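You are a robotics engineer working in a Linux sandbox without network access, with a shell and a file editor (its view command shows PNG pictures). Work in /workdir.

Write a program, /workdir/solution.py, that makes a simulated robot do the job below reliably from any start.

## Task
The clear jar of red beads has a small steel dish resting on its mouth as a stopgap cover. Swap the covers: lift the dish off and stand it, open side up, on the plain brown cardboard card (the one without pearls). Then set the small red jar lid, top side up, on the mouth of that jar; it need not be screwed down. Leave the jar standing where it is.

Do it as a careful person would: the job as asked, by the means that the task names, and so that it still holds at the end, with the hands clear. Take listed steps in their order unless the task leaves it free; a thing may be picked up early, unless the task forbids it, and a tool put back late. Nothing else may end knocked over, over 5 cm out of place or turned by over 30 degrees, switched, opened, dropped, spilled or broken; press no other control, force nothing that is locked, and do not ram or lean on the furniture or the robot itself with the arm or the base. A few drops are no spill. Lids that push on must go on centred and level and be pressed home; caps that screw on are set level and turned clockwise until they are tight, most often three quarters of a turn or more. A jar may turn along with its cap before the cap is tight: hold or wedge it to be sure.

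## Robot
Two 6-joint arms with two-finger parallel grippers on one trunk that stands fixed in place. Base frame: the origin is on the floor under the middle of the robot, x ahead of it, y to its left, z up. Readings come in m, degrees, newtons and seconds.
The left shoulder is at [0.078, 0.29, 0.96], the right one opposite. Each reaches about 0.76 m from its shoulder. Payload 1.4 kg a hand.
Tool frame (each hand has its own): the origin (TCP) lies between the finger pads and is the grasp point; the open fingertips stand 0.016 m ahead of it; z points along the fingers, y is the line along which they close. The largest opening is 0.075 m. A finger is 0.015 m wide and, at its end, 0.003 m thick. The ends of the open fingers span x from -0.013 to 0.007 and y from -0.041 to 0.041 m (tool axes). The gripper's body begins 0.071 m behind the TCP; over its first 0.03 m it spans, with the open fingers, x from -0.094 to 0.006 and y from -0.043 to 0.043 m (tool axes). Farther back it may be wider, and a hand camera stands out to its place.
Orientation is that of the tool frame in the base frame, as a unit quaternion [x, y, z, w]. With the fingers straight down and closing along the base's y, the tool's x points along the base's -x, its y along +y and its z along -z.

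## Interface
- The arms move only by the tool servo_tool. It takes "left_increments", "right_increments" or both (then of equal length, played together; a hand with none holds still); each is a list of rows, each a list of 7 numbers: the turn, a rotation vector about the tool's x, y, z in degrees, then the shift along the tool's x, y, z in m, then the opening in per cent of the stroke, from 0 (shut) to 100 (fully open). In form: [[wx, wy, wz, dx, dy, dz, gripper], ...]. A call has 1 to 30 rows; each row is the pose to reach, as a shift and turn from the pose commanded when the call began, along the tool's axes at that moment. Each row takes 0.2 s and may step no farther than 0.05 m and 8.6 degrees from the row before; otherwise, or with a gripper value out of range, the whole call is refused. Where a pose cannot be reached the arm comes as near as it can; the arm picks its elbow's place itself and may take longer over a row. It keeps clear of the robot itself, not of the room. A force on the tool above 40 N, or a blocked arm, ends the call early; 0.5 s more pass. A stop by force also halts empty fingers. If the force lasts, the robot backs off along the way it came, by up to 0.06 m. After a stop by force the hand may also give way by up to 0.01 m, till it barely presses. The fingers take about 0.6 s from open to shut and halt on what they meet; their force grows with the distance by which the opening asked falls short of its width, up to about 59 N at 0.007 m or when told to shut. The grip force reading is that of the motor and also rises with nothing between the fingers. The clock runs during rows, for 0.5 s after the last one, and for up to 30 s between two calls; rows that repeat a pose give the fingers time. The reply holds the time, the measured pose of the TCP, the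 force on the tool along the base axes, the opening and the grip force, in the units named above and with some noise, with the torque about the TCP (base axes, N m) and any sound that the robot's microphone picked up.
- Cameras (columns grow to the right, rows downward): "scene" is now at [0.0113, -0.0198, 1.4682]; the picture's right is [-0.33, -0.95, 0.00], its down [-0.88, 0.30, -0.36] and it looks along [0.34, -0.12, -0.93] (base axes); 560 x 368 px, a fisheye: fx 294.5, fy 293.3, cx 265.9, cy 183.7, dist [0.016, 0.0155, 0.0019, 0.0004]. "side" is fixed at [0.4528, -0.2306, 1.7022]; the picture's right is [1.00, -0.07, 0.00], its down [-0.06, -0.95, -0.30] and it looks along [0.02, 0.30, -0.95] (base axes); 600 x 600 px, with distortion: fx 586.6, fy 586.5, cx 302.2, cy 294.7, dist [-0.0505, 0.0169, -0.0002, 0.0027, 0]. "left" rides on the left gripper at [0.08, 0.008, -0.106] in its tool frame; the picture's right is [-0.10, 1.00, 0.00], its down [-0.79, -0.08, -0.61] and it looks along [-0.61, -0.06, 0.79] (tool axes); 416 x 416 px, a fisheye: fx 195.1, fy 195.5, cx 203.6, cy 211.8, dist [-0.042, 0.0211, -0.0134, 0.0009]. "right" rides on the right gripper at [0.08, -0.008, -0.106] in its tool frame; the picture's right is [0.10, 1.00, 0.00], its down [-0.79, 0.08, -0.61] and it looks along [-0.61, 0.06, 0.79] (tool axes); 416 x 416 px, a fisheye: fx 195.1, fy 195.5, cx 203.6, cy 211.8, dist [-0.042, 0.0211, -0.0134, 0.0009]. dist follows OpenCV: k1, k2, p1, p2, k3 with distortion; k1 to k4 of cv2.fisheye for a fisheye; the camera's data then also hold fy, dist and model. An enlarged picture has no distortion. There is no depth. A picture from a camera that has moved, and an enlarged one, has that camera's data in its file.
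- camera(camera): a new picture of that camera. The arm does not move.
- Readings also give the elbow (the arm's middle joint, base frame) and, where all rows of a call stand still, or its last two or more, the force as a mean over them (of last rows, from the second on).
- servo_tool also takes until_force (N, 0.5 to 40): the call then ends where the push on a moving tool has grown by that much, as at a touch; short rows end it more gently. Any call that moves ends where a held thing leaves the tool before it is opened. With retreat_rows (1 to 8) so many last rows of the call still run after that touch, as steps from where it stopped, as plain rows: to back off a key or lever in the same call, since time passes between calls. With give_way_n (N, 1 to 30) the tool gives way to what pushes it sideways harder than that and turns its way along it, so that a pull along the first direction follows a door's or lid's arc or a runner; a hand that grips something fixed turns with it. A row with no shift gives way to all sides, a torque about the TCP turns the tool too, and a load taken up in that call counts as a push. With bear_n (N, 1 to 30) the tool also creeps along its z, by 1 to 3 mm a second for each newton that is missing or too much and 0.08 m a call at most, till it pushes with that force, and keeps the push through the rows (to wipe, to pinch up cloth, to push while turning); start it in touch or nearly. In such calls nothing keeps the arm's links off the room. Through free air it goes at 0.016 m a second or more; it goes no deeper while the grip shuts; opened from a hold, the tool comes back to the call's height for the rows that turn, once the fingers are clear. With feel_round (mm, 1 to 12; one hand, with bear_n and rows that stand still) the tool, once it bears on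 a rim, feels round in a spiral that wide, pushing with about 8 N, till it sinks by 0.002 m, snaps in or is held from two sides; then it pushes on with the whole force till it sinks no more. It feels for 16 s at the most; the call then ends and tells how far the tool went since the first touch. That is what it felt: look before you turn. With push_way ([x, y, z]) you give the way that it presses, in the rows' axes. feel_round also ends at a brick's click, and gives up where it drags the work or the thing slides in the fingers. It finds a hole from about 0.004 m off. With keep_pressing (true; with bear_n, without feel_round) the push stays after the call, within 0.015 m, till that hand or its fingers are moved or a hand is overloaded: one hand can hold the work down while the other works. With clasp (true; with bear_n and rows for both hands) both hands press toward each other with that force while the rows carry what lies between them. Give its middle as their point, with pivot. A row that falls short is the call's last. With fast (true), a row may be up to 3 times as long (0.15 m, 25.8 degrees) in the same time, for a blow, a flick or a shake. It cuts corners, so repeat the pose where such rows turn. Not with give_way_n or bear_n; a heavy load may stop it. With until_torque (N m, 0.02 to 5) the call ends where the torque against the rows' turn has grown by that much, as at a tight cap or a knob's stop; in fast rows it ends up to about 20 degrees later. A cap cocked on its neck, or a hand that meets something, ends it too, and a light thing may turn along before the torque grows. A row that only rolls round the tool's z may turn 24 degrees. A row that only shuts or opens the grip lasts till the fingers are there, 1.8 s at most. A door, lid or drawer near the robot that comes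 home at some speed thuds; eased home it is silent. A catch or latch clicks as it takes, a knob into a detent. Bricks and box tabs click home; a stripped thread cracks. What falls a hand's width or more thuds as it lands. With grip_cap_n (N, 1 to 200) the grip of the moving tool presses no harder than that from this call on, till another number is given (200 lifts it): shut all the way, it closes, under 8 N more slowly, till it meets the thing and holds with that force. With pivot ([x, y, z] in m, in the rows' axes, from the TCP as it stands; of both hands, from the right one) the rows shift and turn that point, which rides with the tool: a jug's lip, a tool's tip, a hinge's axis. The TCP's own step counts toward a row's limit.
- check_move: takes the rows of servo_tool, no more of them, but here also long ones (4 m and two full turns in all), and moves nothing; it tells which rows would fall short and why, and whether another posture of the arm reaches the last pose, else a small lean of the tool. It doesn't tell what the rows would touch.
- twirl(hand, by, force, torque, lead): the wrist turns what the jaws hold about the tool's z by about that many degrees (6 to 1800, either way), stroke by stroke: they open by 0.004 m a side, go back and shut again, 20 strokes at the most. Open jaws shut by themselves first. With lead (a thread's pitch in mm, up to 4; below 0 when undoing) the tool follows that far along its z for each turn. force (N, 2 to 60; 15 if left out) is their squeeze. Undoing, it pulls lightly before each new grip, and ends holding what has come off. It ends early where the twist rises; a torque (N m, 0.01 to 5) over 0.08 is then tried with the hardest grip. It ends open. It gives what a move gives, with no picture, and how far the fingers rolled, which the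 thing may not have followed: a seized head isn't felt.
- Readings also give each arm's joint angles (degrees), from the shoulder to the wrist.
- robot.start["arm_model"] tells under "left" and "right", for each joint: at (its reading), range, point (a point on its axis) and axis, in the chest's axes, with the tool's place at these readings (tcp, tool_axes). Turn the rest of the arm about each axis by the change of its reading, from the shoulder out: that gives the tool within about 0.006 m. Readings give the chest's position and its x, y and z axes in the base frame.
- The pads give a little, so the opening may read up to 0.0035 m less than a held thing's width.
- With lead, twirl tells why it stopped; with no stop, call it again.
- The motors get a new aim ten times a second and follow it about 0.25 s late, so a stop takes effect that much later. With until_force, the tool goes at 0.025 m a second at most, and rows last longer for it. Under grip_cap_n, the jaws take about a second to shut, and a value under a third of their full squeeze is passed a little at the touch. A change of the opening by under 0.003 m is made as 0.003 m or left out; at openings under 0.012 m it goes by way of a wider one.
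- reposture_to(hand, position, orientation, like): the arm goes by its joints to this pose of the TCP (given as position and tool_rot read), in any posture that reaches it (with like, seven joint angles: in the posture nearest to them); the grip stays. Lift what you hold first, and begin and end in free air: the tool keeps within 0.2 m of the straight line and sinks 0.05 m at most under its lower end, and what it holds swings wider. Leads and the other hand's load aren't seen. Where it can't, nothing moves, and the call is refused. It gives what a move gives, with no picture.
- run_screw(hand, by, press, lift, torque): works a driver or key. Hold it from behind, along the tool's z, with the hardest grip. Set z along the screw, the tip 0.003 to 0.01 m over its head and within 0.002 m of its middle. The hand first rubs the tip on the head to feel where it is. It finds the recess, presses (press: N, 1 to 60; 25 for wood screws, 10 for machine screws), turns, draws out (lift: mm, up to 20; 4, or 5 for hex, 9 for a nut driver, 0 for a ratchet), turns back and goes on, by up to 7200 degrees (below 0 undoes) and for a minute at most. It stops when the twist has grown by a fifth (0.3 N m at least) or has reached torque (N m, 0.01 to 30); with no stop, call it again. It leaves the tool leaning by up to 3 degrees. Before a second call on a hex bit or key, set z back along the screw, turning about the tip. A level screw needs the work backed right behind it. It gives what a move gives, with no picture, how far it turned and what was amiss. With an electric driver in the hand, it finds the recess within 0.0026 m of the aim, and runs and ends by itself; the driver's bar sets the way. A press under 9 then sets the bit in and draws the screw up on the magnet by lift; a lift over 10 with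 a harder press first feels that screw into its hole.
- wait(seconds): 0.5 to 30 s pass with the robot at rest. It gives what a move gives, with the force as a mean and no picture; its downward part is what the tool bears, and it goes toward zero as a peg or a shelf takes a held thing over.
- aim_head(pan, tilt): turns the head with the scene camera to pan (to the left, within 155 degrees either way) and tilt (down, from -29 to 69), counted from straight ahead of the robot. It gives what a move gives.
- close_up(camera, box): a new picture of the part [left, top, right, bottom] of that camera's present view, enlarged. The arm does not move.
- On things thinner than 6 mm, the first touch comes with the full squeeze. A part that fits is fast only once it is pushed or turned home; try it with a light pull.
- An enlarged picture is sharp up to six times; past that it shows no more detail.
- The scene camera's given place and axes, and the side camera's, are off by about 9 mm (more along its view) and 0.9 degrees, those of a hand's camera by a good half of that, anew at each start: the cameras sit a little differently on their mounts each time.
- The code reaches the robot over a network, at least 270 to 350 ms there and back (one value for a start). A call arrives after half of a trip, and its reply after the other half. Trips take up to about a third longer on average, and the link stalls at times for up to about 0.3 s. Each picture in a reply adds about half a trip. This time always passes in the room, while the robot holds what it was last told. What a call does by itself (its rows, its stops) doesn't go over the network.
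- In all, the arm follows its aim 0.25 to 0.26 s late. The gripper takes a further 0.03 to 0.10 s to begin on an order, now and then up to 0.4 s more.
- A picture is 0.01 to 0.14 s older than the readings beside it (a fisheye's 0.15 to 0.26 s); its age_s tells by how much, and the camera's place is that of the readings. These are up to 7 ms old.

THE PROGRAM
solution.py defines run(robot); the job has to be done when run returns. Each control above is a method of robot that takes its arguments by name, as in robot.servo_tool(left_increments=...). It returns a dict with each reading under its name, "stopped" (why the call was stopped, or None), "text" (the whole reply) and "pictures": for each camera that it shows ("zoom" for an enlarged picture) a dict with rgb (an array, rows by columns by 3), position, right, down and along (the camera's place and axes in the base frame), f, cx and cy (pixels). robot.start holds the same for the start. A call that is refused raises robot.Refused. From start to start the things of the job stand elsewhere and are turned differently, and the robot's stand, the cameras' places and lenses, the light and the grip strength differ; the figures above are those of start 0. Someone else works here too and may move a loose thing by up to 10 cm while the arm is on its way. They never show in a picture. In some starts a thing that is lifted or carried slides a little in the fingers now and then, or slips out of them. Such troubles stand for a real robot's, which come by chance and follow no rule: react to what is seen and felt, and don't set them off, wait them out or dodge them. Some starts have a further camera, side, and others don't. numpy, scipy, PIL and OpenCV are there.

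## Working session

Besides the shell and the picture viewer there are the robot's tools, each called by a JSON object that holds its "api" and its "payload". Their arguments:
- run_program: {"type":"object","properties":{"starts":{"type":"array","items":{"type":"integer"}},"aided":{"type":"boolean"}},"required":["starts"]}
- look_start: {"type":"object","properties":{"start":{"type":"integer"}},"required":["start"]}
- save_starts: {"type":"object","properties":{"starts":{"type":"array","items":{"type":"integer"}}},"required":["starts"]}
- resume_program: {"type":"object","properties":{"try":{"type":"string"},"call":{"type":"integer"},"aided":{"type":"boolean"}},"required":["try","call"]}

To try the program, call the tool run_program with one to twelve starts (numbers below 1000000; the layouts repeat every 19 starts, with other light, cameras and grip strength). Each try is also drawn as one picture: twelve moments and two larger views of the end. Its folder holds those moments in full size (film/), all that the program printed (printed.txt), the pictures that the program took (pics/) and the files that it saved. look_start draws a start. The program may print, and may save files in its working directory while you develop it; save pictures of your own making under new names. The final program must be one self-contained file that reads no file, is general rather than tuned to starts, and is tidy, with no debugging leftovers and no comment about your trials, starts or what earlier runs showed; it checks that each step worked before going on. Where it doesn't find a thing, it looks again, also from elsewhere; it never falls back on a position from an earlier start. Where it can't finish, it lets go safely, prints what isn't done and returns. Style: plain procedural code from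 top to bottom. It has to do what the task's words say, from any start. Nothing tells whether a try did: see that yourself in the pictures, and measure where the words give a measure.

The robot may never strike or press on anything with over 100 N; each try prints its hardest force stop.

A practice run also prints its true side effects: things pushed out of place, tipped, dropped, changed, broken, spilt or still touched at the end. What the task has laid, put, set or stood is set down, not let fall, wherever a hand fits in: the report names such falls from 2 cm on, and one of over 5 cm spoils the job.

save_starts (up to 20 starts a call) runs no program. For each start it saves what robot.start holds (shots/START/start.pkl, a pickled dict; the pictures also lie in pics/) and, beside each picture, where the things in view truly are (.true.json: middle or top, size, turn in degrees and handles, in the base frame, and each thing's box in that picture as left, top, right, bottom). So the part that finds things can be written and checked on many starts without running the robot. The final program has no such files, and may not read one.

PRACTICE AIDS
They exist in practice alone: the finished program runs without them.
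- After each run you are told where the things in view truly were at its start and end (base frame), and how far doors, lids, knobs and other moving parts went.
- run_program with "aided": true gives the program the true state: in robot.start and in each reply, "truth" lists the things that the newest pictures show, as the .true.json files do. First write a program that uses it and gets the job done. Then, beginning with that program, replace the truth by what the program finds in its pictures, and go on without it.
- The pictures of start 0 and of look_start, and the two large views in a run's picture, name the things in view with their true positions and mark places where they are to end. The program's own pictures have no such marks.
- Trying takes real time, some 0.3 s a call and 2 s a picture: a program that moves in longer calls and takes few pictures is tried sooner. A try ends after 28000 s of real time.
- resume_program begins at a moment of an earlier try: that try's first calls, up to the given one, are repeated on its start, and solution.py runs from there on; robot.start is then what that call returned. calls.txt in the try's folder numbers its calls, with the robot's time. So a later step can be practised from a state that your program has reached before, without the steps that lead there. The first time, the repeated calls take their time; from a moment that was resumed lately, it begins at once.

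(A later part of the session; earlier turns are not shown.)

```bash
cd /workdir && ls && cat -n core.py | sed -n 1,450p
```

```text
__pycache__
core.py
core_v1.py
core_v2.py
core_v3.py
core_v4.py
ctl.py
data.py
dev.py
draft_aided.py
draw.py
ed.py
fault.py
hk.py
kin.py
lay.pkl
mk.py
mont.py
pics
pl.py
pl2.py
plan.py
plot.py
rel.py
runs
sh.py
shots
show.py
showlog.py
sl.py
solution.py
start0
t1.py
t2.py
t3.py
t4.py
t5.py
t6.py
t7.py
t8.py
t9.py
tab.py
tail.py
vis.py
     1	"""Swaps the covers of the bead jar: the steel dish goes on the plain card, the red lid on the jar.
     2	
     3	The head camera finds the things. The hand cameras then guide each grasp and each setting down, by
     4	fitting the things' known outlines to enlarged pictures. A pose is a pair (place, axes).
     5	"""
     6	from itertools import product
     7	from types import SimpleNamespace
     8	
     9	import cv2
    10	import numpy as np
    11	from scipy.spatial import ConvexHull
    12	from scipy.spatial.transform import Rotation
    13	
    14	UP = np.array([0.0, 0.0, 1.0])
    15	LEVEL = np.eye(3)
    16	TABLE = 0.76
    17	MOUTH = TABLE + 0.088
    18	SEAT = MOUTH - 0.0065
    19	TRAVEL_HEIGHT = 0.96
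    20	
    21	# Round things as (radius, height) pairs: dish and lid from their foot, the jar's collar from its mouth.
    22	DISH = [(0.027, 0), (0.0355, 0.009), (0.0388, 0.013), (0.0405, 0.018), (0.0448, 0.035)]
    23	LID = [(0.0226, 0), (0.0229, 0.0008), (0.0229, 0.0113), (0.0226, 0.0123), (0.0218, 0.013)]
    24	COLLAR = [(0.02275, -0.0148), (0.02275, -0.013)]
    25	NECK_RADIUS = 0.020
    26	CARD = np.array([0.10, 0.06])
    27	SIZE = {'dish': 0.05, 'lid': 0.026, 'jar': 0.03, 'card': 0.06}
    28	LEAST_SHARE = {'dish': 0.55, 'lid': 0.7, 'jar': 0.6, 'card': 0.65}
    29	EMPTY_GAP = 0.0008
    30	GRIP_WIDTH = {'dish': (EMPTY_GAP, 0.012), 'lid': (0.036, 0.048)}
    31	SQUEEZE = {'dish': 200, 'lid': 30}
    32	HOOK_TILT = 6
    33	LEAST_RATING = -35
    34	
    35	# The hand as balls (x, y, z, radius) in the tool frame: camera, its line of sight, fingers, body.
    36	HAND = np.array([[0.08, 0, -0.106, 0.028], [0.053, 0, -0.065, 0.022], [0.027, 0, -0.025, 0.02],
    37	                 [0, 0.04, 0.005, 0.012], [0, -0.04, 0.005, 0.012], [-0.02, 0.045, -0.035, 0.025],
    38	                 [-0.02, -0.045, -0.035, 0.025], [-0.045, 0, -0.086, 0.055], [-0.044, 0, -0.15, 0.045]])
    39	
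    40	
    41	class Setback(Exception):
    42	    """A step did not work out; the robot has to look again."""
    43	
    44	
    45	# ---------------------------------------------------------------- geometry
    46	
    47	def unit(v):
    48	    return v / (np.linalg.norm(v, axis=-1, keepdims=True) + 1e-12)
    49	
    50	
    51	def turn(axis, degrees):
    52	    return Rotation.from_euler(axis, degrees, degrees=True).as_matrix()
    53	
    54	
    55	def turn_vector(axes):
    56	    return Rotation.from_matrix(axes).as_rotvec(degrees=True)
    57	
    58	
    59	def upright(axis, yaw):
    60	    """Axes with the given z whose x heads along the yaw."""
    61	    left = unit(np.cross(axis, turn('z', yaw)[:, 0]))
    62	    return np.c_[np.cross(left, axis), left, axis]
    63	
    64	
    65	def angle_between(a, b):
    66	    return np.degrees(np.arctan2(np.linalg.norm(np.cross(a, b)), a @ b))
    67	
    68	
    69	def apart(a, b):
    70	    return np.linalg.norm((a - b)[..., :2], axis=-1)
    71	
    72	
    73	def compose(pose, local):
    74	    return pose[0] + pose[1] @ local[0], pose[1] @ local[1]
    75	
    76	
    77	def relative(pose, other):
    78	    """The other pose in the frame of the first."""
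    79	    return pose[1].T @ (other[0] - pose[0]), pose[1].T @ other[1]
    80	
    81	
    82	def raised(pose, height):
    83	    return pose[0] + height * pose[1][:, 2], pose[1]
    84	
    85	
    86	def grid(centre, half, step):
    87	    marks = np.arange(-half, half + step / 2, step)
    88	    return centre + np.stack(np.meshgrid(marks, marks, [0]), -1).reshape(-1, 3)
    89	
    90	
    91	# ---------------------------------------------------------------- outlines
    92	# An outline has a row for each edge point: its place and direction in the thing's own frame, and
    93	# the side on which the thing's colour is stronger (1 left, -1 right, 0 not known).
    94	
    95	def line(start, end, count, side=1):
    96	    steps = (np.arange(count)[:, None] + 0.5) / count
    97	    return np.c_[start + steps * (end - start), np.tile([*unit(end - start), side], (count, 1))]
    98	
    99	
   100	def arc(radius, height, first, last, count, side=1):
   101	    angles = first + (last - first) * (np.arange(count) + 0.5) / count
   102	    cos, sin, one = np.cos(angles), np.sin(angles), np.ones(count)
   103	    return np.c_[radius * cos, radius * sin, height * one, -sin, cos, 0 * one, side * one]
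   104	
   105	
   106	def silhouette(profile, eye, count, side=1):
   107	    """Outline of a round, convex thing as seen from the eye."""
   108	    points = np.vstack([arc(radius, height, 0, 2 * np.pi, 120)[:, :3] for radius, height in profile])
   109	    ahead = unit(-eye)
   110	    right = unit(np.cross(ahead, [1e-3, 2e-3, 1]))
   111	    flat = (points - eye) @ np.c_[right, np.cross(right, ahead)] / ((points - eye) @ ahead)[:, None]
   112	    ring = ConvexHull(flat).vertices
   113	    ring = np.r_[ring, ring[0]]
   114	    way = np.r_[0, np.cumsum(np.linalg.norm(np.diff(flat[ring], axis=0), axis=1))]
   115	    marks = np.linspace(0, way[-1], count, endpoint=False)
   116	    piece = np.searchsorted(way, marks, 'right') - 1
   117	    start, span = points[ring[piece]], np.diff(points[ring], axis=0)[piece]
   118	    share = (marks - way[piece]) / np.diff(way)[piece]
   119	    return np.c_[start + share[:, None] * span, unit(span), np.full(count, side)]
   120	
   121	
   122	def outline_of(kind, eye):
   123	    if kind == 'lid':
   124	        return silhouette(LID, eye, 100)
   125	    if kind == 'jar':
   126	        near = np.arctan2(eye[1], eye[0])
   127	        return np.r_[silhouette(COLLAR, eye, 80), arc(NECK_RADIUS, COLLAR[1][1], near - 1.2, near + 1.2, 18, -1),
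   128	                     arc(NECK_RADIUS, COLLAR[0][1], near + 1.9, near + 4.4, 18, -1)]
   129	    if kind == 'dish':
   130	        wall = silhouette(DISH, eye, 70, 0)
   131	        if eye[2] < DISH[-1][1]:
   132	            return wall
   133	        return np.r_[arc(*DISH[-1], 0, 2 * np.pi, 70, 0), wall[wall[:, 2] < DISH[-1][1] - 0.002]]
   134	    if kind == 'card':
   135	        corners = np.array([[1, 1, 0], [-1, 1, 0], [-1, -1, 0], [1, -1, 0]]) * [*CARD / 2, 0]
   136	        return np.vstack([line(corners[i], corners[(i + 1) % 4], 14) for i in range(4)])
   137	    finger = np.array([[0.005, 0.0438, -0.004], [0.005, 0.0403, 0.016], [0.005, 0.0375, 0.016],
   138	                       [-0.0054, 0.0375, 0.016], [-0.0152, 0.0375, 0.006]])
   139	    return np.vstack([line(finger[i] * [1, side, 1], finger[i + 1] * [1, side, 1], count, -side * (i < 2))
   140	                      for side in (1, -1) for i, count in enumerate((14, 3, 8, 10))])
   141	
   142	
   143	# ---------------------------------------------------------------- pictures
   144	
   145	def project(view, points):
   146	    """Pixels of base-frame points in a fisheye or an enlarged picture."""
   147	    d = (points - view['position']) @ np.c_[view['right'], view['down'], view['along']]
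   148	    if view.get('model') == 'fisheye':
   149	        off_axis = np.hypot(d[..., 0], d[..., 1]) + 1e-12
   150	        angle = np.minimum(np.arctan2(off_axis, d[..., 2]), 1.5)
   151	        scale = angle * np.polyval([*view['dist'][::-1], 1], angle ** 2) / off_axis
   152	    else:
   153	        scale = 1 / np.maximum(d[..., 2], 1e-3)
   154	    return d[..., :2] * scale[..., None] * [view['f'], view.get('fy', view['f'])] + [view['cx'], view['cy']]
   155	
   156	
   157	def camera_axes(view):
   158	    return Rotation.from_matrix(np.c_[view['right'], view['down'], view['along']]).as_matrix()
   159	
   160	
   161	def inside(view, pixels):
   162	    return np.all((pixels > 3) & (pixels < np.array(view['rgb'].shape[1::-1]) - 4), axis=-1)
   163	
   164	
   165	def sample(image, pixels):
   166	    return cv2.remap(image, pixels.astype(np.float32), None, cv2.INTER_LINEAR, borderMode=cv2.BORDER_REPLICATE)
   167	
   168	
   169	def tint(view, kind):
   170	    """What sets this kind of thing off from the table: its red, its tan or its brightness."""
   171	    rgb = cv2.GaussianBlur(view['rgb'].astype(np.float32), (0, 0), 0.7)
   172	    if kind in ('dish', 'fingers'):
   173	        return 0.5 * np.log(rgb.mean(2) + 20)
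   174	    light = rgb.reshape(-1, 3)[::7]
   175	    light = light[light[:, 2] >= np.median(light[:, 2])]
   176	    red, green, blue = np.moveaxis(rgb / np.median((light + 1) / (light[:, 1:2] + 1), axis=0), 2, 0)
   177	    if kind == 'card':
   178	        return 1.5 * np.clip((red - blue) / (red + blue + 15), 0, 0.3)
   179	    return np.clip((red - np.maximum(green, blue)) / (red + green + 15), 0, 0.35)
   180	
   181	
   182	def trace(view, outline, places, axes):
   183	    """Pixels of an outline and their normals, which point to its left, at one or many places."""
   184	    points = places[..., None, :] + outline[:, :3] @ axes.T
   185	    pixels = project(view, points)
   186	    along = unit(project(view, points + 1e-4 * outline[:, 3:6] @ axes.T) - pixels)
   187	    return pixels, along[..., ::-1] * [1, -1]
   188	
   189	
   190	def hide(view, kind, pose):
   191	    """Notes in the view what part of the picture a thing covers."""
   192	    pixels, _ = trace(view, outline_of(kind, (view['position'] - pose[0]) @ pose[1]), *pose)
   193	    mask = np.zeros(view['rgb'].shape[:2], np.uint8)
   194	    cv2.fillConvexPoly(mask, cv2.convexHull(np.clip(pixels, -3000, 3000).astype(np.int32)), 255)
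   195	    view['hidden'] = cv2.dilate(mask, np.ones((9, 9), np.uint8))
   196	
   197	
   198	def visible(view, pixels):
   199	    if 'hidden' not in view:
   200	        return inside(view, pixels)
   201	    return inside(view, pixels) & (sample(view['hidden'], pixels) == 0)
   202	
   203	
   204	def candidates(view, kind, places, turns, blur, count, spacing):
   205	    """The poses, out of many, at which the picture's edges best agree with the thing's outline."""
   206	    slope = np.dstack(np.gradient(cv2.GaussianBlur(tint(view, kind), (0, 0), blur))[::-1]) * blur
   207	    slope /= np.sqrt((slope ** 2).sum(2, keepdims=True) + 0.012 ** 2)
   208	    scores = np.zeros((len(turns), len(places)))
   209	    for row, axes in zip(scores, turns):
   210	        for first in range(0, len(places), 2000):
   211	            some = places[first:first + 2000]
   212	            outline = outline_of(kind, (view['position'] - some.mean(0)) @ axes)[::2]
   213	            pixels, normals = trace(view, outline, some, axes)
   214	            edge = sample(slope, pixels)
   215	            across = (edge * normals).sum(-1)
   216	            agree = np.where(across * outline[:, 6] < 0, -across ** 2, 2 * across ** 2 - (edge ** 2).sum(-1))
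   217	            row[first:first + 2000] = (np.maximum(agree, -0.2) * visible(view, pixels)).mean(1)
   218	    poses = []
   219	    while len(poses) < count and scores.size and scores.max() > 0.05:
   220	        row, column = np.unravel_index(np.argmax(scores), scores.shape)
   221	        poses.append((places[column], turns[row]))
   222	        scores[:, np.linalg.norm(places - places[column], axis=1) < spacing] = 0
   223	    return poses
   224	
   225	
   226	def nearest_edges(strength, offsets, reach):
   227	    """For each rung of samples across an outline, the offset and the strength of its best edge."""
   228	    middle = strength[:, 1:-1]
   229	    peaks = middle * (middle >= strength[:, :-2]) * (middle > strength[:, 2:])
   230	    best = np.argmax(peaks * np.exp(-(offsets[1:-1] / reach) ** 2), axis=1)
   231	    rows = np.arange(len(strength))
   232	    before, peak, after = (strength[rows, best + i] for i in range(3))
   233	    between = np.clip((after - before) / np.maximum(2 * peak - before - after, 1e-9), -1, 1)
   234	    return offsets[best + 1] + 0.25 * between, peaks[rows, best]
   235	
   236	
   237	def refine(view, kind, pose, lean):
   238	    """Draws the outline onto the nearest edges. Gives the pose and the share of it that is seen."""
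   239	    colour = tint(view, kind)
   240	    rgb = cv2.GaussianBlur(np.sqrt(view['rgb'].astype(np.float32) / 255), (0, 0), 0.7)
   241	    grain = np.median(np.linalg.norm(np.gradient(rgb, axis=1), axis=2)) / 2
   242	    prior = np.diag(np.r_[50, 50, 50, 1 / np.radians([lean, lean, 30 if kind == 'card' else lean])])
   243	    place, axes = pose
   244	    for reach in (9, 7, 5, 4, 3, 2.5, 2, 2):
   245	        outline = outline_of(kind, (view['position'] - place) @ axes)
   246	        pixels, normals = trace(view, outline, place, axes)
   247	        offsets = np.arange(-reach - 1, reach + 1.1, 0.5)
   248	        rungs = pixels[:, None] + offsets[:, None] * normals[:, None]
   249	        if reach > 3:
   250	            strength = np.gradient(sample(colour, rungs), 0.5, axis=1)
   251	            strength = np.where(outline[:, 6:] == 0, np.abs(strength), strength * outline[:, 6:])
   252	        else:
   253	            strength = np.linalg.norm(np.gradient(sample(rgb, rungs), 0.5, axis=1), axis=2) / 2
   254	        miss, peak = nearest_edges(strength, offsets, reach)
   255	        shown = visible(view, pixels[None])[0]
   256	        trust = shown * np.clip(peak / 0.015, 0, 1) / (0.6 * reach)
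   257	        levers = outline[:, :3] @ axes.T
   258	        shifts = np.stack([((project(view, place + levers + 1e-5 * way) - pixels) * normals).sum(1) * 1e5
   259	                           for way in LEVEL], 1)
   260	        effect = np.c_[shifts, np.cross(levers, shifts)]
   261	        drift = np.r_[place - pose[0], np.radians(turn_vector(axes @ pose[1].T))]
   262	        change = np.zeros(6)
   263	        for _ in range(4):
   264	            weight = trust / (1 + ((miss - effect @ change) / (0.3 * reach)) ** 2)
   265	            change = np.linalg.lstsq(np.r_[effect * weight[:, None], prior],
   266	                                     np.r_[miss * weight, -prior @ drift], rcond=None)[0]
   267	        place, axes = place + change[:3], Rotation.from_rotvec(change[3:]).as_matrix() @ axes
   268	    edges, along = pixels + miss[:, None] * normals, normals[:, ::-1] * [1, -1]
   269	    ends = sample(rgb, np.stack([edges - 1.5 * along, edges + 1.5 * along]))
   270	    clean = peak > np.maximum(2 * grain, 2 * np.linalg.norm(ends[1] - ends[0], axis=1) / 6)
   271	    seen = shown & clean & (np.abs(miss - effect @ change) < 1.2)
   272	    return (place, axes), seen.sum() / max(shown.sum(), 0.4 * len(outline))
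   273	
   274	
   275	def colour_fits(view, kind, pose):
   276	    """Whether lid and collar are red, and the card is tan, at least where there is no glare."""
   277	    rings = {'lid': (0.021, 0.004), 'card': (0.025, 0), 'jar': (0.0215, -0.014)}
   278	    if kind not in rings:
   279	        return True
   280	    points = arc(*rings[kind], 0, 2 * np.pi, 24)[:, :3]
   281	    pixels = project(view, pose[0] + points @ pose[1].T)[None]
   282	    return np.percentile(sample(tint(view, kind), pixels), 75) > 0.08
   283	
   284	
   285	def fit(view, kind, guess, reach, lean=6, turns=None):
   286	    """The thing's pose within reach of a guess, and the share of its outline that is seen."""
   287	    sight = guess[0] - view['position']
   288	    right = unit(np.cross(sight, view['down']))
   289	    scale = np.linalg.norm(project(view, guess[0] + 0.001 * right) - project(view, guess[0])) / 0.001
   290	    step = max(3 / scale, reach / 16)
   291	    layers = int(reach / (0.03 * np.linalg.norm(sight)))
   292	    places = np.vstack([grid(UP * reach * i / max(layers, 1), reach, step) for i in range(-layers, layers + 1)])
   293	    places = guess[0] + places @ np.array([right, unit(np.cross(sight, right)), unit(sight)])
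   294	    best = guess, 0
   295	    for start in candidates(view, kind, places, turns or [guess[1]], max(1.5, 0.55 * step * scale), 3, 0.008):
   296	        pose, share = refine(view, kind, start, lean)
   297	        if share > best[1]:
   298	            best = pose, share
   299	        if best[1] > (0.9 if kind == 'fingers' else 0.75):
   300	            break
   301	    return best
   302	
   303	
   304	def enlarge(robot, name, camera, centre, radius):
   305	    """An enlarged picture of the ball round the centre."""
   306	    sight = centre - camera['position']
   307	    right = unit(np.cross(sight, camera['down']))
   308	    ring = arc(radius, 0, 0, 2 * np.pi, 24)[:, :2] @ np.array([right, unit(np.cross(sight, right))])
   309	    pixels = project(camera, centre + ring)
   310	    size = np.array(camera['rgb'].shape[1::-1])
   311	    low, high = np.clip(pixels.min(0), 0, size - 30), np.clip(pixels.max(0), 30, size)
   312	    box = [int(v) for v in (*low, *np.maximum(high, low + 30))]
   313	    return robot.close_up(camera=name, box=box)['pictures']['zoom']
   314	
   315	
   316	def hunt(wide, close_view, kind, places):
   317	    """Looks for a thing among many places of a wide picture and checks the best ones from close by."""
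   318	    turns = [turn('z', yaw) for yaw in range(0, 180, 10)] if kind == 'card' else [LEVEL]
   319	    pixels = project(wide, places + 0.004 * UP)
   320	    likely = inside(wide, pixels)
   321	    if kind in ('card', 'lid'):
   322	        columns, rows = pixels[likely].astype(int).T
   323	        likely[likely] = cv2.blur(tint(wide, kind), (5, 5))[rows, columns] > 0.1
   324	    best = None, LEAST_SHARE[kind]
   325	    for start in candidates(wide, kind, places[likely], turns, 1.6, 5, 0.04):
   326	        view = close_view(start[0], SIZE[kind] + 0.035)
   327	        pose, share = fit(view, kind, start, 0.02, lean=3)
   328	        if share > best[1] and colour_fits(view, kind, pose):
   329	            best = pose, share
   330	        if best[1] > LEAST_SHARE[kind] + 0.15:
   331	            break
   332	    return best[0]
   333	
   334	
   335	def survey(robot, kind, places):
   336	    """Looks for a thing with the head camera, turning the head if need be. Gives its pose, or None."""
   337	    for pan, tilt in ((3, 58), (-25, 52), (30, 60)):
   338	        robot.aim_head(pan=pan, tilt=tilt)
   339	        camera = robot.camera(camera='scene')['pictures']['scene']
   340	        wide = enlarge(robot, 'scene', camera, camera['position'] + camera['along'], 0.46)
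   341	        pose = hunt(wide, lambda centre, radius: enlarge(robot, 'scene', camera, centre, radius), kind, places)
   342	        if pose is not None:
   343	            height = places[np.argmin(np.abs(places[:, 2] - pose[0][2])), 2]
   344	            sight = pose[0] - camera['position']
   345	            return pose[0] + sight * (height - pose[0][2]) / sight[2], pose[1]
   346	    return None
   347	
   348	
   349	def table_places(heights):
   350	    """The places in front of the robot at which a thing may be."""
   351	    places = np.vstack([grid(np.array([0.5, 0, height]), 0.5, 0.004) for height in heights])
   352	    return places[(places[:, 0] > 0.12) & (places[:, 0] < 0.85)]
   353	
   354	
   355	# ---------------------------------------------------------------- moving an arm
   356	
   357	def read(arm, reply):
   358	    arm.pose = np.array(reply[arm.name + '_position']), Rotation.from_quat(reply[arm.name + '_tool_rot']).as_matrix()
   359	    arm.gap = reply[arm.name + '_finger_gap']
   360	
   361	
   362	def new_arm(robot, name):
   363	    side = 1 if name == 'left' else -1
   364	    arm = SimpleNamespace(robot=robot, name=name, side=side, base=np.array([0.06, 0.3 * side, 0.96]), opening=100,
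   365	                          camera=robot.start['pictures'][name], camera_error=np.zeros(3), calibration=0,
   366	                          load=None, grip=None, free_spot=None, tries=0)
   367	    read(arm, robot.start)
   368	    arm.aim = arm.pose
   369	    arm.mount = relative(arm.pose, (arm.camera['position'], camera_axes(arm.camera)))
   370	    return arm
   371	
   372	
   373	def move(arm, pose, opening=None, pace=0.03, hold=0, **options):
   374	    """Commands a straight move to the pose, or as near as the arm reaches, at `pace` metres a row."""
   375	    for _ in range(40):
   376	        if joints(arm, pose)[1] > 8:
   377	            break
   378	        pose = pose[0] - 0.003 * unit((pose[0] - arm.base) * [1, 1, 0]), pose[1]
   379	    shift, twist = relative(arm.aim, pose)
   380	    twist = turn_vector(twist)
   381	    if min(joints(arm, pose)[1], joints(arm, arm.aim)[1]) < 40:  # a nearly straight arm is slow to come to rest
   382	        hold = max(hold, 8 if np.linalg.norm(shift) > 0.008 else 2)
   383	    if opening is not None:
   384	        arm.opening = opening
   385	    count = int(np.clip(np.ceil(max(np.linalg.norm(shift) / pace, np.linalg.norm(twist) / 7)), 1, 30 - hold))
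   386	    shares = np.minimum(np.arange(1, count + hold + 1) / count, 1)
   387	    rows = [[*(twist * share), *(shift * share), arm.opening] for share in shares]
   388	    reply = arm.robot.servo_tool(**{arm.name + '_increments': rows}, **options)
   389	    read(arm, reply)
   390	    arm.aim = arm.pose if reply['stopped'] or 'out of reach' in reply['text'] else pose
   391	    if arm.load and arm.gap < EMPTY_GAP and not check_load(arm):
   392	        lost, arm.load = arm.load, None
   393	        raise Setback(f'the {lost} slipped out of the fingers')
   394	    if reply['stopped']:
   395	        raise Setback(f'the {arm.name} arm stopped: {reply["stopped"]}')
   396	
   397	
   398	def steer(arm, shift, axes=None, **options):
   399	    """Corrects the tool by a measured shift, and towards new axes, allowing for the joints' friction."""
   400	    lead = arm.aim[0] - arm.pose[0]
   401	    if np.linalg.norm(lead) > 0.028:
   402	        raise Setback(f'the {arm.name} hand is held up by something')
   403	    sideways = unit(np.cross(UP, arm.pose[0] - arm.base))
   404	    aim_axes = arm.aim[1] if axes is None else axes @ arm.pose[1].T @ arm.aim[1]
   405	    move(arm, (arm.aim[0] + shift - 0.4 * (lead @ sideways) * sideways, aim_axes), **{'pace': 0.006, **options})
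   406	
   407	
   408	def rise(arm, height, **options):
   409	    move(arm, (arm.pose[0] + height * UP, arm.aim[1]), **{'pace': 0.012, **options})
   410	
   411	
   412	def travel(arm, pose, height=TRAVEL_HEIGHT, pace=0.03):
   413	    """Goes up to the height, across and down to the pose, and comes to rest there."""
   414	    if arm.pose[0][2] < height - 0.02:
   415	        rise(arm, height - arm.pose[0][2], pace=pace)
   416	    if pose[0][2] < height:
   417	        move(arm, (np.r_[pose[0][:2], height], pose[1]), pace=pace)
   418	        pace = 0.015
   419	    move(arm, pose, pace=pace, hold=2)
   420	
   421	
   422	def park(arm):
   423	    if arm.opening < 100:
   424	        rise(arm, 0.04)
   425	        move(arm, arm.aim, opening=100)
   426	    travel(arm, (np.array([0.22, 0.42 * arm.side, 1.03]), turn('z', 30 * arm.side) @ hand_axes(10)))
   427	
   428	
   429	# ---------------------------------------------------------------- looking with a hand
   430	
   431	def hand_view(arm, picture):
   432	    """A hand camera's picture with the camera's place put right. The tool's pose is taken from it, too."""
   433	    axes = camera_axes(picture) @ arm.mount[1].T
   434	    arm.pose = picture['position'] - axes @ arm.mount[0], axes
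   435	    return dict(picture, position=picture['position'] - axes @ arm.camera_error)
   436	
   437	
   438	def look(arm, centre, radius):
   439	    place, axes = compose(arm.pose, (arm.mount[0] - arm.camera_error, arm.mount[1]))
   440	    camera = dict(arm.camera, position=place, right=axes[:, 0], down=axes[:, 1], along=axes[:, 2])
   441	    return hand_view(arm, enlarge(arm.robot, arm.name, camera, centre, radius))
   442	
   443	
   444	def calibrate(arm):
   445	    """Finds how far the hand camera sits off its given place, from the tips of the open fingers."""
   446	    view = look(arm, raised(arm.pose, 0.01)[0], 0.062)
   447	    pose, share = fit(view, 'fingers', arm.pose, 0.02, lean=0.5)
   448	    if share > max(0.7, arm.calibration):
   449	        arm.camera_error, arm.calibration = arm.camera_error + relative(arm.pose, pose)[0], share
   450	
```

```bash
cd /workdir && cat -n core.py | sed -n 450,870p
```

```text
   450	
   451	
   452	def sight(arm, kind, guess, reach):
   453	    """The pose of a thing that should be within reach of the guess, or None if a second, wider look misses it too."""
   454	    for span in (reach, 0.04):
   455	        view = look(arm, guess[0] + (0.02 * UP if kind == 'dish' else 0), SIZE[kind] + span + 0.005)
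   456	        if arm.load:
   457	            hide(view, arm.load, load_pose(arm))
   458	        pose, share = fit(view, kind, guess, span)
   459	        if share > LEAST_SHARE[kind]:
   460	            return pose
   461	        arm.robot.wait(seconds=1)
   462	    return None
   463	
   464	
   465	def load_pose(arm):
   466	    return compose(arm.pose, arm.grip)
   467	
   468	
   469	def check_load(arm, view=None):
   470	    """Measures anew how the load sits in the fingers. Gives whether it was seen."""
   471	    guess = load_pose(arm)
   472	    if view is None:
   473	        view = look(arm, raised(guess, SIZE[arm.load] / 3)[0], SIZE[arm.load] + 0.018)
   474	    pose, share = fit(view, arm.load, guess, 0.003)
   475	    if share < 0.65:
   476	        turns = [guess[1] @ turn('xy', [x, y]) for x in (-6, 0, 6) for y in range(-24, 25, 6)]
   477	        pose, share = max((pose, share), fit(view, arm.load, guess, 0.014, turns=turns), key=lambda found: found[1])
   478	    if share > 0.5:
   479	        arm.grip = relative(arm.pose, pose)
   480	    return share > 0.5
   481	
   482	
   483	def search(arm, kind, places):
   484	    """Looks for a thing in the whole view of a hand camera. Gives its pose, or None."""
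   485	    wide = hand_view(arm, arm.robot.camera(camera=arm.name)['pictures'][arm.name])
   486	    return hunt(wide, lambda centre, radius: look(arm, centre, radius), kind, places)
   487	
   488	
   489	def find_near(arm, kind, guess):
   490	    """Finds a thing from the hand's place above it, also if it has been moved."""
   491	    pose = sight(arm, kind, guess, 0.04)
   492	    if pose is None:
   493	        pose = search(arm, kind, np.vstack([grid(guess[0] + lift * UP, 0.14, 0.003) for lift in (-0.015, 0, 0.015)]))
   494	    if pose is None:
   495	        pose = survey(arm.robot, kind, table_places([TABLE if kind == 'card' else MOUTH]))
   496	    if pose is None:
   497	        raise Setback(f'the {kind} is not where it was')
   498	    return pose
   499	
   500	
   501	def locate(arms, known, kind, heights):
   502	    """Finds a thing that stands at one of the heights, with the head or else with a hand, and notes its pose.
   503	
   504	    A thing that shows from nowhere may lie under another one; then it is sought where it was last seen.
   505	    """
   506	    places = table_places(heights)
   507	    pose = survey(arms[0].robot, kind, places)
   508	    for arm in arms:
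   509	        if pose is None:
   510	            travel(arm, (np.array([0.34, 0.18 * arm.side, 1.03]), turn('z', -25 * arm.side) @ hand_axes(45)))
   511	            pose = search(arm, kind, places)
   512	            park(arm)
   513	    if pose is not None:
   514	        height = min(heights, key=lambda level: abs(level - pose[0][2]))
   515	        known[kind] = np.r_[pose[0][:2], height], upright(UP, np.degrees(np.arctan2(*pose[1][1::-1, 0])))
   516	    if kind not in known:
   517	        raise Setback(f'the {kind} is not to be seen')
   518	    return known[kind]
   519	
   520	
   521	# ---------------------------------------------------------------- choosing a way to hold
   522	
   523	def hand_axes(tilt, lean=0):
   524	    """The fingers point down, tilted forward and leaned sideways by so many degrees."""
   525	    return turn('x', lean) @ turn('y', -tilt) @ np.diag([-1.0, 1, -1])
   526	
   527	
   528	def dish_grip(tilt, side):
   529	    """The dish's pose in the tool frame when its wall is pinched on the left (1) or right (-1)."""
   530	    axes = hand_axes(tilt, -14 * side)
   531	    return relative((np.array([0, 0.0425 * side, 0.026]) - 0.008 * axes[:, 2], axes), (np.zeros(3), LEVEL))
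   532	
   533	
   534	def lid_grip(tilt):
   535	    """The lid's pose in the tool frame when it is held across its ribbed side."""
   536	    axes = hand_axes(tilt)
   537	    return relative((0.011 * UP - 0.009 * axes[:, 2], axes), (np.zeros(3), LEVEL))
   538	
   539	
   540	def tool_pose(grip, pose):
   541	    """Where the tool is when the thing that it holds in this grip has the pose."""
   542	    axes = pose[1] @ grip[1].T
   543	    return pose[0] - axes @ grip[0], axes
   544	
   545	
   546	def joints(arm, pose):
   547	    """The arm's angles at a tool pose: shoulder, elbow (below 0 out of reach), wrist's nod, swing and roll."""
   548	    place, axes = pose
   549	    upper, fore = 0.2637, 0.2523
   550	    wrist = place - axes @ [0.044, 0, 0.166] - arm.base
   551	    outward = unit(wrist * [1, 1, 0])
   552	    sideways = np.cross(UP, outward)
   553	    pitch = np.arctan2(axes[:, 2] @ outward, -axes[2, 2])
   554	    far, high = wrist @ outward - 0.074 * np.sin(pitch) - 0.02, wrist[2] + 0.074 * np.cos(pitch)
   555	    stretch = (far ** 2 + high ** 2 - upper ** 2 - fore ** 2) / (2 * upper * fore)
   556	    elbow = np.arccos(max(stretch, -1)) if stretch < 1 else 1 - stretch
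   557	    shoulder = np.arctan2(far, high) - np.arctan2(fore * np.sin(elbow), upper + fore * np.cos(elbow))
   558	    swing = np.arcsin(axes[:, 2] @ sideways)
   559	    roll = angle_between(unit(sideways - np.sin(swing) * axes[:, 2]), axes[:, 1])
   560	    return (*np.degrees([shoulder, elbow, np.pi - pitch - shoulder - elbow, swing]), roll)
   561	
   562	
   563	def ease(arm, pose):
   564	    """How far the arm's joints keep from their limits at a tool pose; below 0 it can't be held."""
   565	    shoulder, elbow, nod, swing, roll = joints(arm, pose)
   566	    return min(elbow - 12, 2 * (160 - elbow), 2 * (88 - abs(nod)), 2 * (70 - abs(swing)), 118 - roll, 2 * (shoulder + 60))
   567	
   568	
   569	def clearance(pose, obstacles):
   570	    """Room between the hand and the robot's trunk, the table or things given as (top middle, radius)."""
   571	    balls, radii = pose[0] + HAND[:, :3] @ pose[1].T, HAND[:, 3]
   572	    rooms = [np.maximum(apart(balls, top) - radius, balls[:, 2] - top[2]) - radii for top, radius in obstacles]
   573	    return min(np.min([balls[:, 0] - radii - 0.12, *rooms]), 4 * (balls[0, 2] - TABLE - 0.025))
   574	
   575	
   576	def best_yaw(arm, grip, place, obstacles):
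   577	    """The best heading at which to take or put a thing in this grip, after its rating; below 0 won't do."""
   578	    heading = np.degrees(np.arctan2(*(place - arm.base)[1::-1]))
   579	    ratings = []
   580	    for change in range(-80, 81, 10):
   581	        pose = tool_pose(grip, (place, turn('z', heading + change)))
   582	        rating = min(40, ease(arm, pose), ease(arm, (pose[0] + 0.06 * UP, pose[1])), 1200 * clearance(pose, obstacles))
   583	        ratings.append((rating - 0.15 * abs(change) * (rating > 0), heading + change))
   584	    return max(ratings)
   585	
   586	
   587	def best_plan(plans, kind):
   588	    """Of plans given as (rating, arm, grip, heading), the best one. An arm counts less the more it has tried."""
   589	    plans = [plan for plan in plans if plan[0] >= LEAST_RATING]
   590	    if not plans:
   591	        raise Setback(f'no hand can take and put the {kind} as things stand')
   592	    _, arm, grip, yaw = max(plans, key=lambda plan: plan[0] - 12 * plan[1].tries)
   593	    arm.tries += 1
   594	    return arm, grip, yaw
   595	
   596	
   597	def hooked(grip):
   598	    """The grip with which a level lid stands for one that hangs lower on the robot's side."""
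   599	    return grip[0], grip[1] @ turn('y', HOOK_TILT)
   600	
   601	
   602	# ---------------------------------------------------------------- handling
   603	
   604	def pick(arm, kind, place, grip, yaw):
   605	    """Comes down on a thing under the hand camera's guidance, grips it and lifts it. Gives where it stood."""
   606	    pose = place, turn('z', yaw)
   607	    hover = 0.11 if place[2] == TABLE else 0.06
   608	    travel(arm, tool_pose(grip, raised(pose, hover)))
   609	    if arm.calibration < 0.9:
   610	        calibrate(arm)
   611	    if not arm.calibration:
   612	        raise Setback(f'the {arm.name} camera does not show the fingertips')
   613	    pose = sight(arm, kind, pose, 0.04)
   614	    opening = 50 if kind == 'dish' else 100
   615	    for height in [step for step in (0.09, 0.045, 0.025, 0.012, 0.004) if step < hover] + [0] * 5:
   616	        if pose is None:
   617	            raise Setback(f'the {kind} is not where it was')
   618	        pose = pose[0], upright(pose[1][:, 2], yaw)
   619	        goal = tool_pose(grip, raised(pose, height))
   620	        shift = goal[0] - arm.pose[0]
   621	        if height <= 0.004 and apart(goal[0], arm.pose[0]) < 0.002 and -0.002 < shift[2] - height < 0.003:
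   622	            break
   623	        if height < 0.02 and apart(goal[0], arm.pose[0]) > 0.008:
   624	            shift[2] = 0
   625	        steer(arm, shift, goal[1] if height > 0.02 else None, opening=opening)
   626	        pose = sight(arm, kind, pose, 0.01)
   627	    if pose is None or np.linalg.norm(tool_pose(grip, pose)[0] - arm.pose[0]) > 0.006:
   628	        raise Setback(f'the hand does not get to the {kind}')
   629	    move(arm, arm.aim, opening=0, hold=4, grip_cap_n=SQUEEZE[kind])
   630	    if not GRIP_WIDTH[kind][0] < arm.gap < GRIP_WIDTH[kind][1]:
   631	        move(arm, arm.aim, opening=opening, hold=2)
   632	        raise Setback(f'the fingers missed the {kind}')
   633	    arm.load, arm.grip = kind, relative(arm.pose, pose)
   634	    rise(arm, 0.05)
   635	    return pose[0]
   636	
   637	
   638	def carry_over(arm, kind, pose, obstacles):
   639	    """Carries the load over the card or the jar, following it if it has been moved. Gives its pose and a heading."""
   640	    for _ in range(4):
   641	        grip = hooked(arm.grip) if arm.load == 'lid' else arm.grip
   642	        rating, yaw = best_yaw(arm, grip, pose[0], obstacles)
   643	        if rating < LEAST_RATING:
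   644	            break
   645	        hover = tool_pose(grip, (np.r_[pose[0][:2], MOUTH + 0.05], turn('z', yaw)))
   646	        travel(arm, hover, hover[0][2], pace=0.02)
   647	        check_load(arm)
   648	        expected, pose = pose, find_near(arm, kind, pose)
   649	        if apart(expected[0], pose[0]) < 0.035:
   650	            return pose, yaw
   651	    raise Setback(f'the {arm.name} hand does not get to the {kind}')
   652	
   653	
   654	def lower_to_touch(arm):
   655	    """Goes down in small steps until the load rests on something."""
   656	    stalls = 0
   657	    for _ in range(20):
   658	        before = arm.pose[0][2]
   659	        steer(arm, -0.004 * UP)
   660	        stalls = stalls + 1 if before - arm.pose[0][2] < 0.0012 else 0
   661	        if stalls == 2:
   662	            return
   663	
   664	
   665	def release(arm):
   666	    """Opens the fingers round the load and lifts them clear."""
   667	    kind, arm.load = arm.load, None
   668	    move(arm, (arm.aim[0] + 0.006 * UP, arm.aim[1]), opening=45 if kind == 'dish' else 90, hold=3)
   669	    rise(arm, 0.06)
   670	    move(arm, arm.aim, opening=100)
   671	
   672	
   673	def inspect(arm, kind, support_kind, support, height):
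   674	    """How a thing that has been let go stands on its support: its distance off the middle, height and tilt."""
   675	    guess = raised(support, height)
   676	    view = look(arm, guess[0] + SIZE[kind] / 3 * UP, SIZE[kind] + 0.024)
   677	    pose, share = fit(view, kind, guess, 0.018)
   678	    hide(view, kind, pose)
   679	    support, support_share = fit(view, support_kind, (pose[0] - height * UP, support[1]), 0.01, lean=3)
   680	    if share < LEAST_SHARE[kind] or support_share < LEAST_SHARE[support_kind]:
   681	        raise Setback(f'the {kind} is not to be seen on the {support_kind}')
   682	    offset, axes = relative(support, pose)
   683	    return np.linalg.norm(offset[:2]), offset[2], angle_between(axes[:, 2], UP)
   684	
   685	
   686	def put_aside(arm, place, obstacles):
   687	    """Sets the load down on the table."""
   688	    _, yaw = best_yaw(arm, arm.grip, place, obstacles)
   689	    travel(arm, tool_pose(arm.grip, (place + 0.03 * UP, turn('z', yaw))), MOUTH + 0.08, pace=0.015)
   690	    lower_to_touch(arm)
   691	    release(arm)
   692	
   693	
   694	def clear_hands(arms):
   695	    """Sets down what a hand still holds and takes the hands out of the way."""
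   696	    for arm in arms:
   697	        for _ in range(3):
   698	            try:
   699	                if arm.load:
   700	                    put_aside(arm, *arm.free_spot)
   701	                park(arm)
   702	                break
   703	            except (Setback, arm.robot.Refused) as trouble:
   704	                print(trouble)
   705	
   706	
   707	# ---------------------------------------------------------------- the dish
   708	
   709	def lower_dish(arm, card, yaw, obstacles):
   710	    """Brings the dish down to just above the card's middle. Gives the card's pose, or None if it has gone."""
   711	    for height in (0.1, 0.05, 0.025, 0.012, 0.005):
   712	        goal = tool_pose(arm.grip, (raised(card, height)[0], upright(card[1][:, 2], yaw)))
   713	        level = height > 0.02 and ease(arm, goal) > 5 and clearance(goal, obstacles) > 0
   714	        shift = goal[0] - arm.pose[0] if level else raised(card, height)[0] - load_pose(arm)[0]
   715	        steer(arm, shift, goal[1] if level else None)
   716	        if height > 0.02:
   717	            check_load(arm)
   718	            card = sight(arm, 'card', card, 0.01)
   719	            if card is None:
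   720	                break
   721	    return card
   722	
   723	
   724	def move_dish(arms, known):
   725	    """Stands the dish on the card. It is taken from the jar or, after a setback, from the table."""
   726	    dish = locate(arms, known, 'dish', [MOUTH, TABLE])[0]
   727	    jar = dish if dish[2] == MOUTH else locate(arms, known, 'jar', [MOUTH])[0]
   728	    card = locate(arms, known, 'card', [TABLE])
   729	    obstacles = [(jar, 0.03)]
   730	    plans = []
   731	    for arm, tilt, side in product(arms, range(15, 46, 5), (1, -1)):
   732	        grip = dish_grip(tilt, side)
   733	        take, yaw = best_yaw(arm, grip, dish, obstacles if dish[2] == TABLE else [])
   734	        put, _ = best_yaw(arm, grip, card[0], obstacles)
   735	        plans.append((min(take, put) - 0.4 * abs(tilt - 25) + 0.1 * (take + put), arm, grip, yaw))
   736	    arm, grip, yaw = best_plan(plans, 'dish')
   737	
   738	    arm.free_spot = card[0], obstacles
   739	    pick(arm, 'dish', dish, grip, yaw)
   740	    for _ in range(4):
   741	        known['card'], yaw = carry_over(arm, 'card', known['card'], obstacles)
   742	        card = lower_dish(arm, known['card'], yaw, obstacles)
   743	        if card is not None:
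   744	            break
   745	    else:
   746	        raise Setback('the card does not stay in view')
   747	    lower_to_touch(arm)
   748	    release(arm)
   749	    known['dish'] = np.r_[card[0][:2], TABLE], LEVEL
   750	    off_middle, _, tilt = inspect(arm, 'dish', 'card', card, 0)
   751	    if off_middle > 0.015 or tilt > 10:
   752	        raise Setback('the dish does not stand level in the middle of the card')
   753	
   754	
   755	# ---------------------------------------------------------------- the lid
   756	
   757	def jar_under_lid(arm, jar):
   758	    """Measures the held lid and the jar in one picture. Gives the jar's pose, or None if either doesn't show."""
   759	    low, high = jar[0] - 0.014 * UP, load_pose(arm)[0] + 0.008 * UP
   760	    view = look(arm, (low + high) / 2, np.linalg.norm(high - low) / 2 + 0.027)
   761	    if not check_load(arm, view):
   762	        return None
   763	    hide(view, 'lid', load_pose(arm))
   764	    jar, share = fit(view, 'jar', jar, 0.006, lean=3)
   765	    return jar if share > 0.5 else None
   766	
   767	
   768	def hook_lid_on(arm, jar):
   769	    """One try to bring the lid down over the neck. Gives the jar's pose if the lid has got to its seat, or None.
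   770	
   771	    The lid hangs a little lower on the robot's side and is kept short of the jar until that side is
   772	    below the mouth. It then moves forward, so that the neck centres it, and on down to its seat.
   773	    Where it pushes the jar's mouth aside, the hand brings it back.
   774	    """
   775	    at_rest, stalls, last_height = jar, 0, 1
   776	    for _ in range(30):
   777	        jar = jar_under_lid(arm, jar)
   778	        if jar is None:
   779	            break
   780	        offset, axes = relative(jar, load_pose(arm))
   781	        height = offset[2]
   782	        lowest = height - NECK_RADIUS * np.linalg.norm(axes[:2, 2])
   783	        if lowest > 0:
   784	            at_rest = jar
   785	        pushed = relative(at_rest, jar)[0] * [1, 1, 0]
   786	        stalls = stalls + 1 if height < 0.004 and last_height - height < 0.0006 else 0
   787	        last_height = height
   788	        if lowest < (-0.005 if stalls else -0.006) and np.linalg.norm(offset[:2]) < 0.003:
   789	            return at_rest
   790	        astray = height < 0.003 and (offset[0] > 0.002 or abs(offset[1]) > 0.0025)
   791	        if astray or stalls >= 4 or height < -0.008 or np.linalg.norm(pushed) > 0.006:
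   792	            break
   793	        wanted = np.array([-0.002 if height > 0.001 else -0.0005, 0, height - np.clip(0.4 * height, 0.003, 0.01)])
   794	        if height > 0.012:
   795	            goal = tool_pose(hooked(arm.grip), compose(jar, (wanted, LEVEL)))
   796	            steer(arm, goal[0] - arm.pose[0], goal[1])
   797	            continue
   798	        shift = (wanted - offset) * [0.8, 1, 1] - 1.5 * (pushed - np.clip(pushed, -0.0008, 0.0008))
   799	        if 0.003 < height < 0.008 and np.linalg.norm(shift[:2]) > 0.002:
   800	            shift[2] = -0.001
   801	        steer(arm, jar[1] @ shift, pace=0.003)
   802	    return None
   803	
   804	
   805	def move_lid(arms, known):
   806	    """Seats the lid on the jar. It is taken from the table or, after a setback, from where it lies on the jar."""
   807	    lid = locate(arms, known, 'lid', [TABLE, SEAT])[0]
   808	    if lid[2] == TABLE:
   809	        jar = locate(arms, known, 'jar', [MOUTH])[0]
   810	        known['free spot'] = lid
   811	    else:
   812	        jar = np.r_[lid[:2], MOUTH]
   813	    obstacles = [(jar, 0.03), (known['dish'][0] + 0.04 * UP, 0.05)]
   814	    plans = []
   815	    for arm, tilt in product(arms, range(20, 48, 3)):
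   816	        grip = lid_grip(tilt)
   817	        take, yaw = best_yaw(arm, grip, lid, obstacles if lid[2] == TABLE else [])
   818	        put, _ = best_yaw(arm, hooked(grip), jar, [])
   819	        plans.append((min(take, put) - 0.3 * abs(tilt - 29) + 0.1 * put, arm, grip, yaw))
   820	    arm, grip, yaw = best_plan(plans, 'lid')
   821	
   822	    arm.free_spot = known['free spot'], obstacles
   823	    taken_from = pick(arm, 'lid', lid, grip, yaw)
   824	    if lid[2] == TABLE:
   825	        arm.free_spot = taken_from, obstacles
   826	    for _ in range(6):
   827	        (jar, axes), yaw = carry_over(arm, 'jar', (jar, LEVEL), [])
   828	        seat = hook_lid_on(arm, (jar, upright(axes[:, 2], yaw)))
   829	        if seat is not None:
   830	            break
   831	    else:
   832	        raise Setback('the lid does not go onto the neck')
   833	    release(arm)
   834	    known['lid'] = np.r_[jar[:2], SEAT], LEVEL
   835	    off_middle, height, tilt = inspect(arm, 'lid', 'jar', seat, SEAT - MOUTH)
   836	    if off_middle > 0.003 or height > -0.0045 or tilt > 4:
   837	        raise Setback('the lid does not sit level and down on the neck')
   838	
   839	
   840	# ---------------------------------------------------------------- the job
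   841	
   842	def attempt(step, arms, known):
   843	    """Tries a step until it works, and clears the hands after each try. Gives whether it has worked."""
   844	    for arm in arms:
   845	        arm.tries = 0
   846	    for _ in range(5):
   847	        try:
   848	            step(arms, known)
   849	            return True
   850	        except (Setback, arms[0].robot.Refused) as trouble:
   851	            print(trouble)
   852	        finally:
   853	            clear_hands(arms)
   854	    return False
   855	
   856	
   857	def run(robot):
   858	    arms = [new_arm(robot, 'left'), new_arm(robot, 'right')]
   859	    for arm in arms:
   860	        calibrate(arm)
   861	    clear_hands(arms)
   862	    known = {}
   863	    if not attempt(move_dish, arms, known):
   864	        print('Not done: the dish is not on the card, and the lid is not on the jar.')
   865	    elif not attempt(move_lid, arms, known):
   866	        print('Not done: the dish is on the card, but the lid is not on the jar.')
   867	    else:
   868	        print('Done: the dish stands on the card and the lid sits on the jar.')
```

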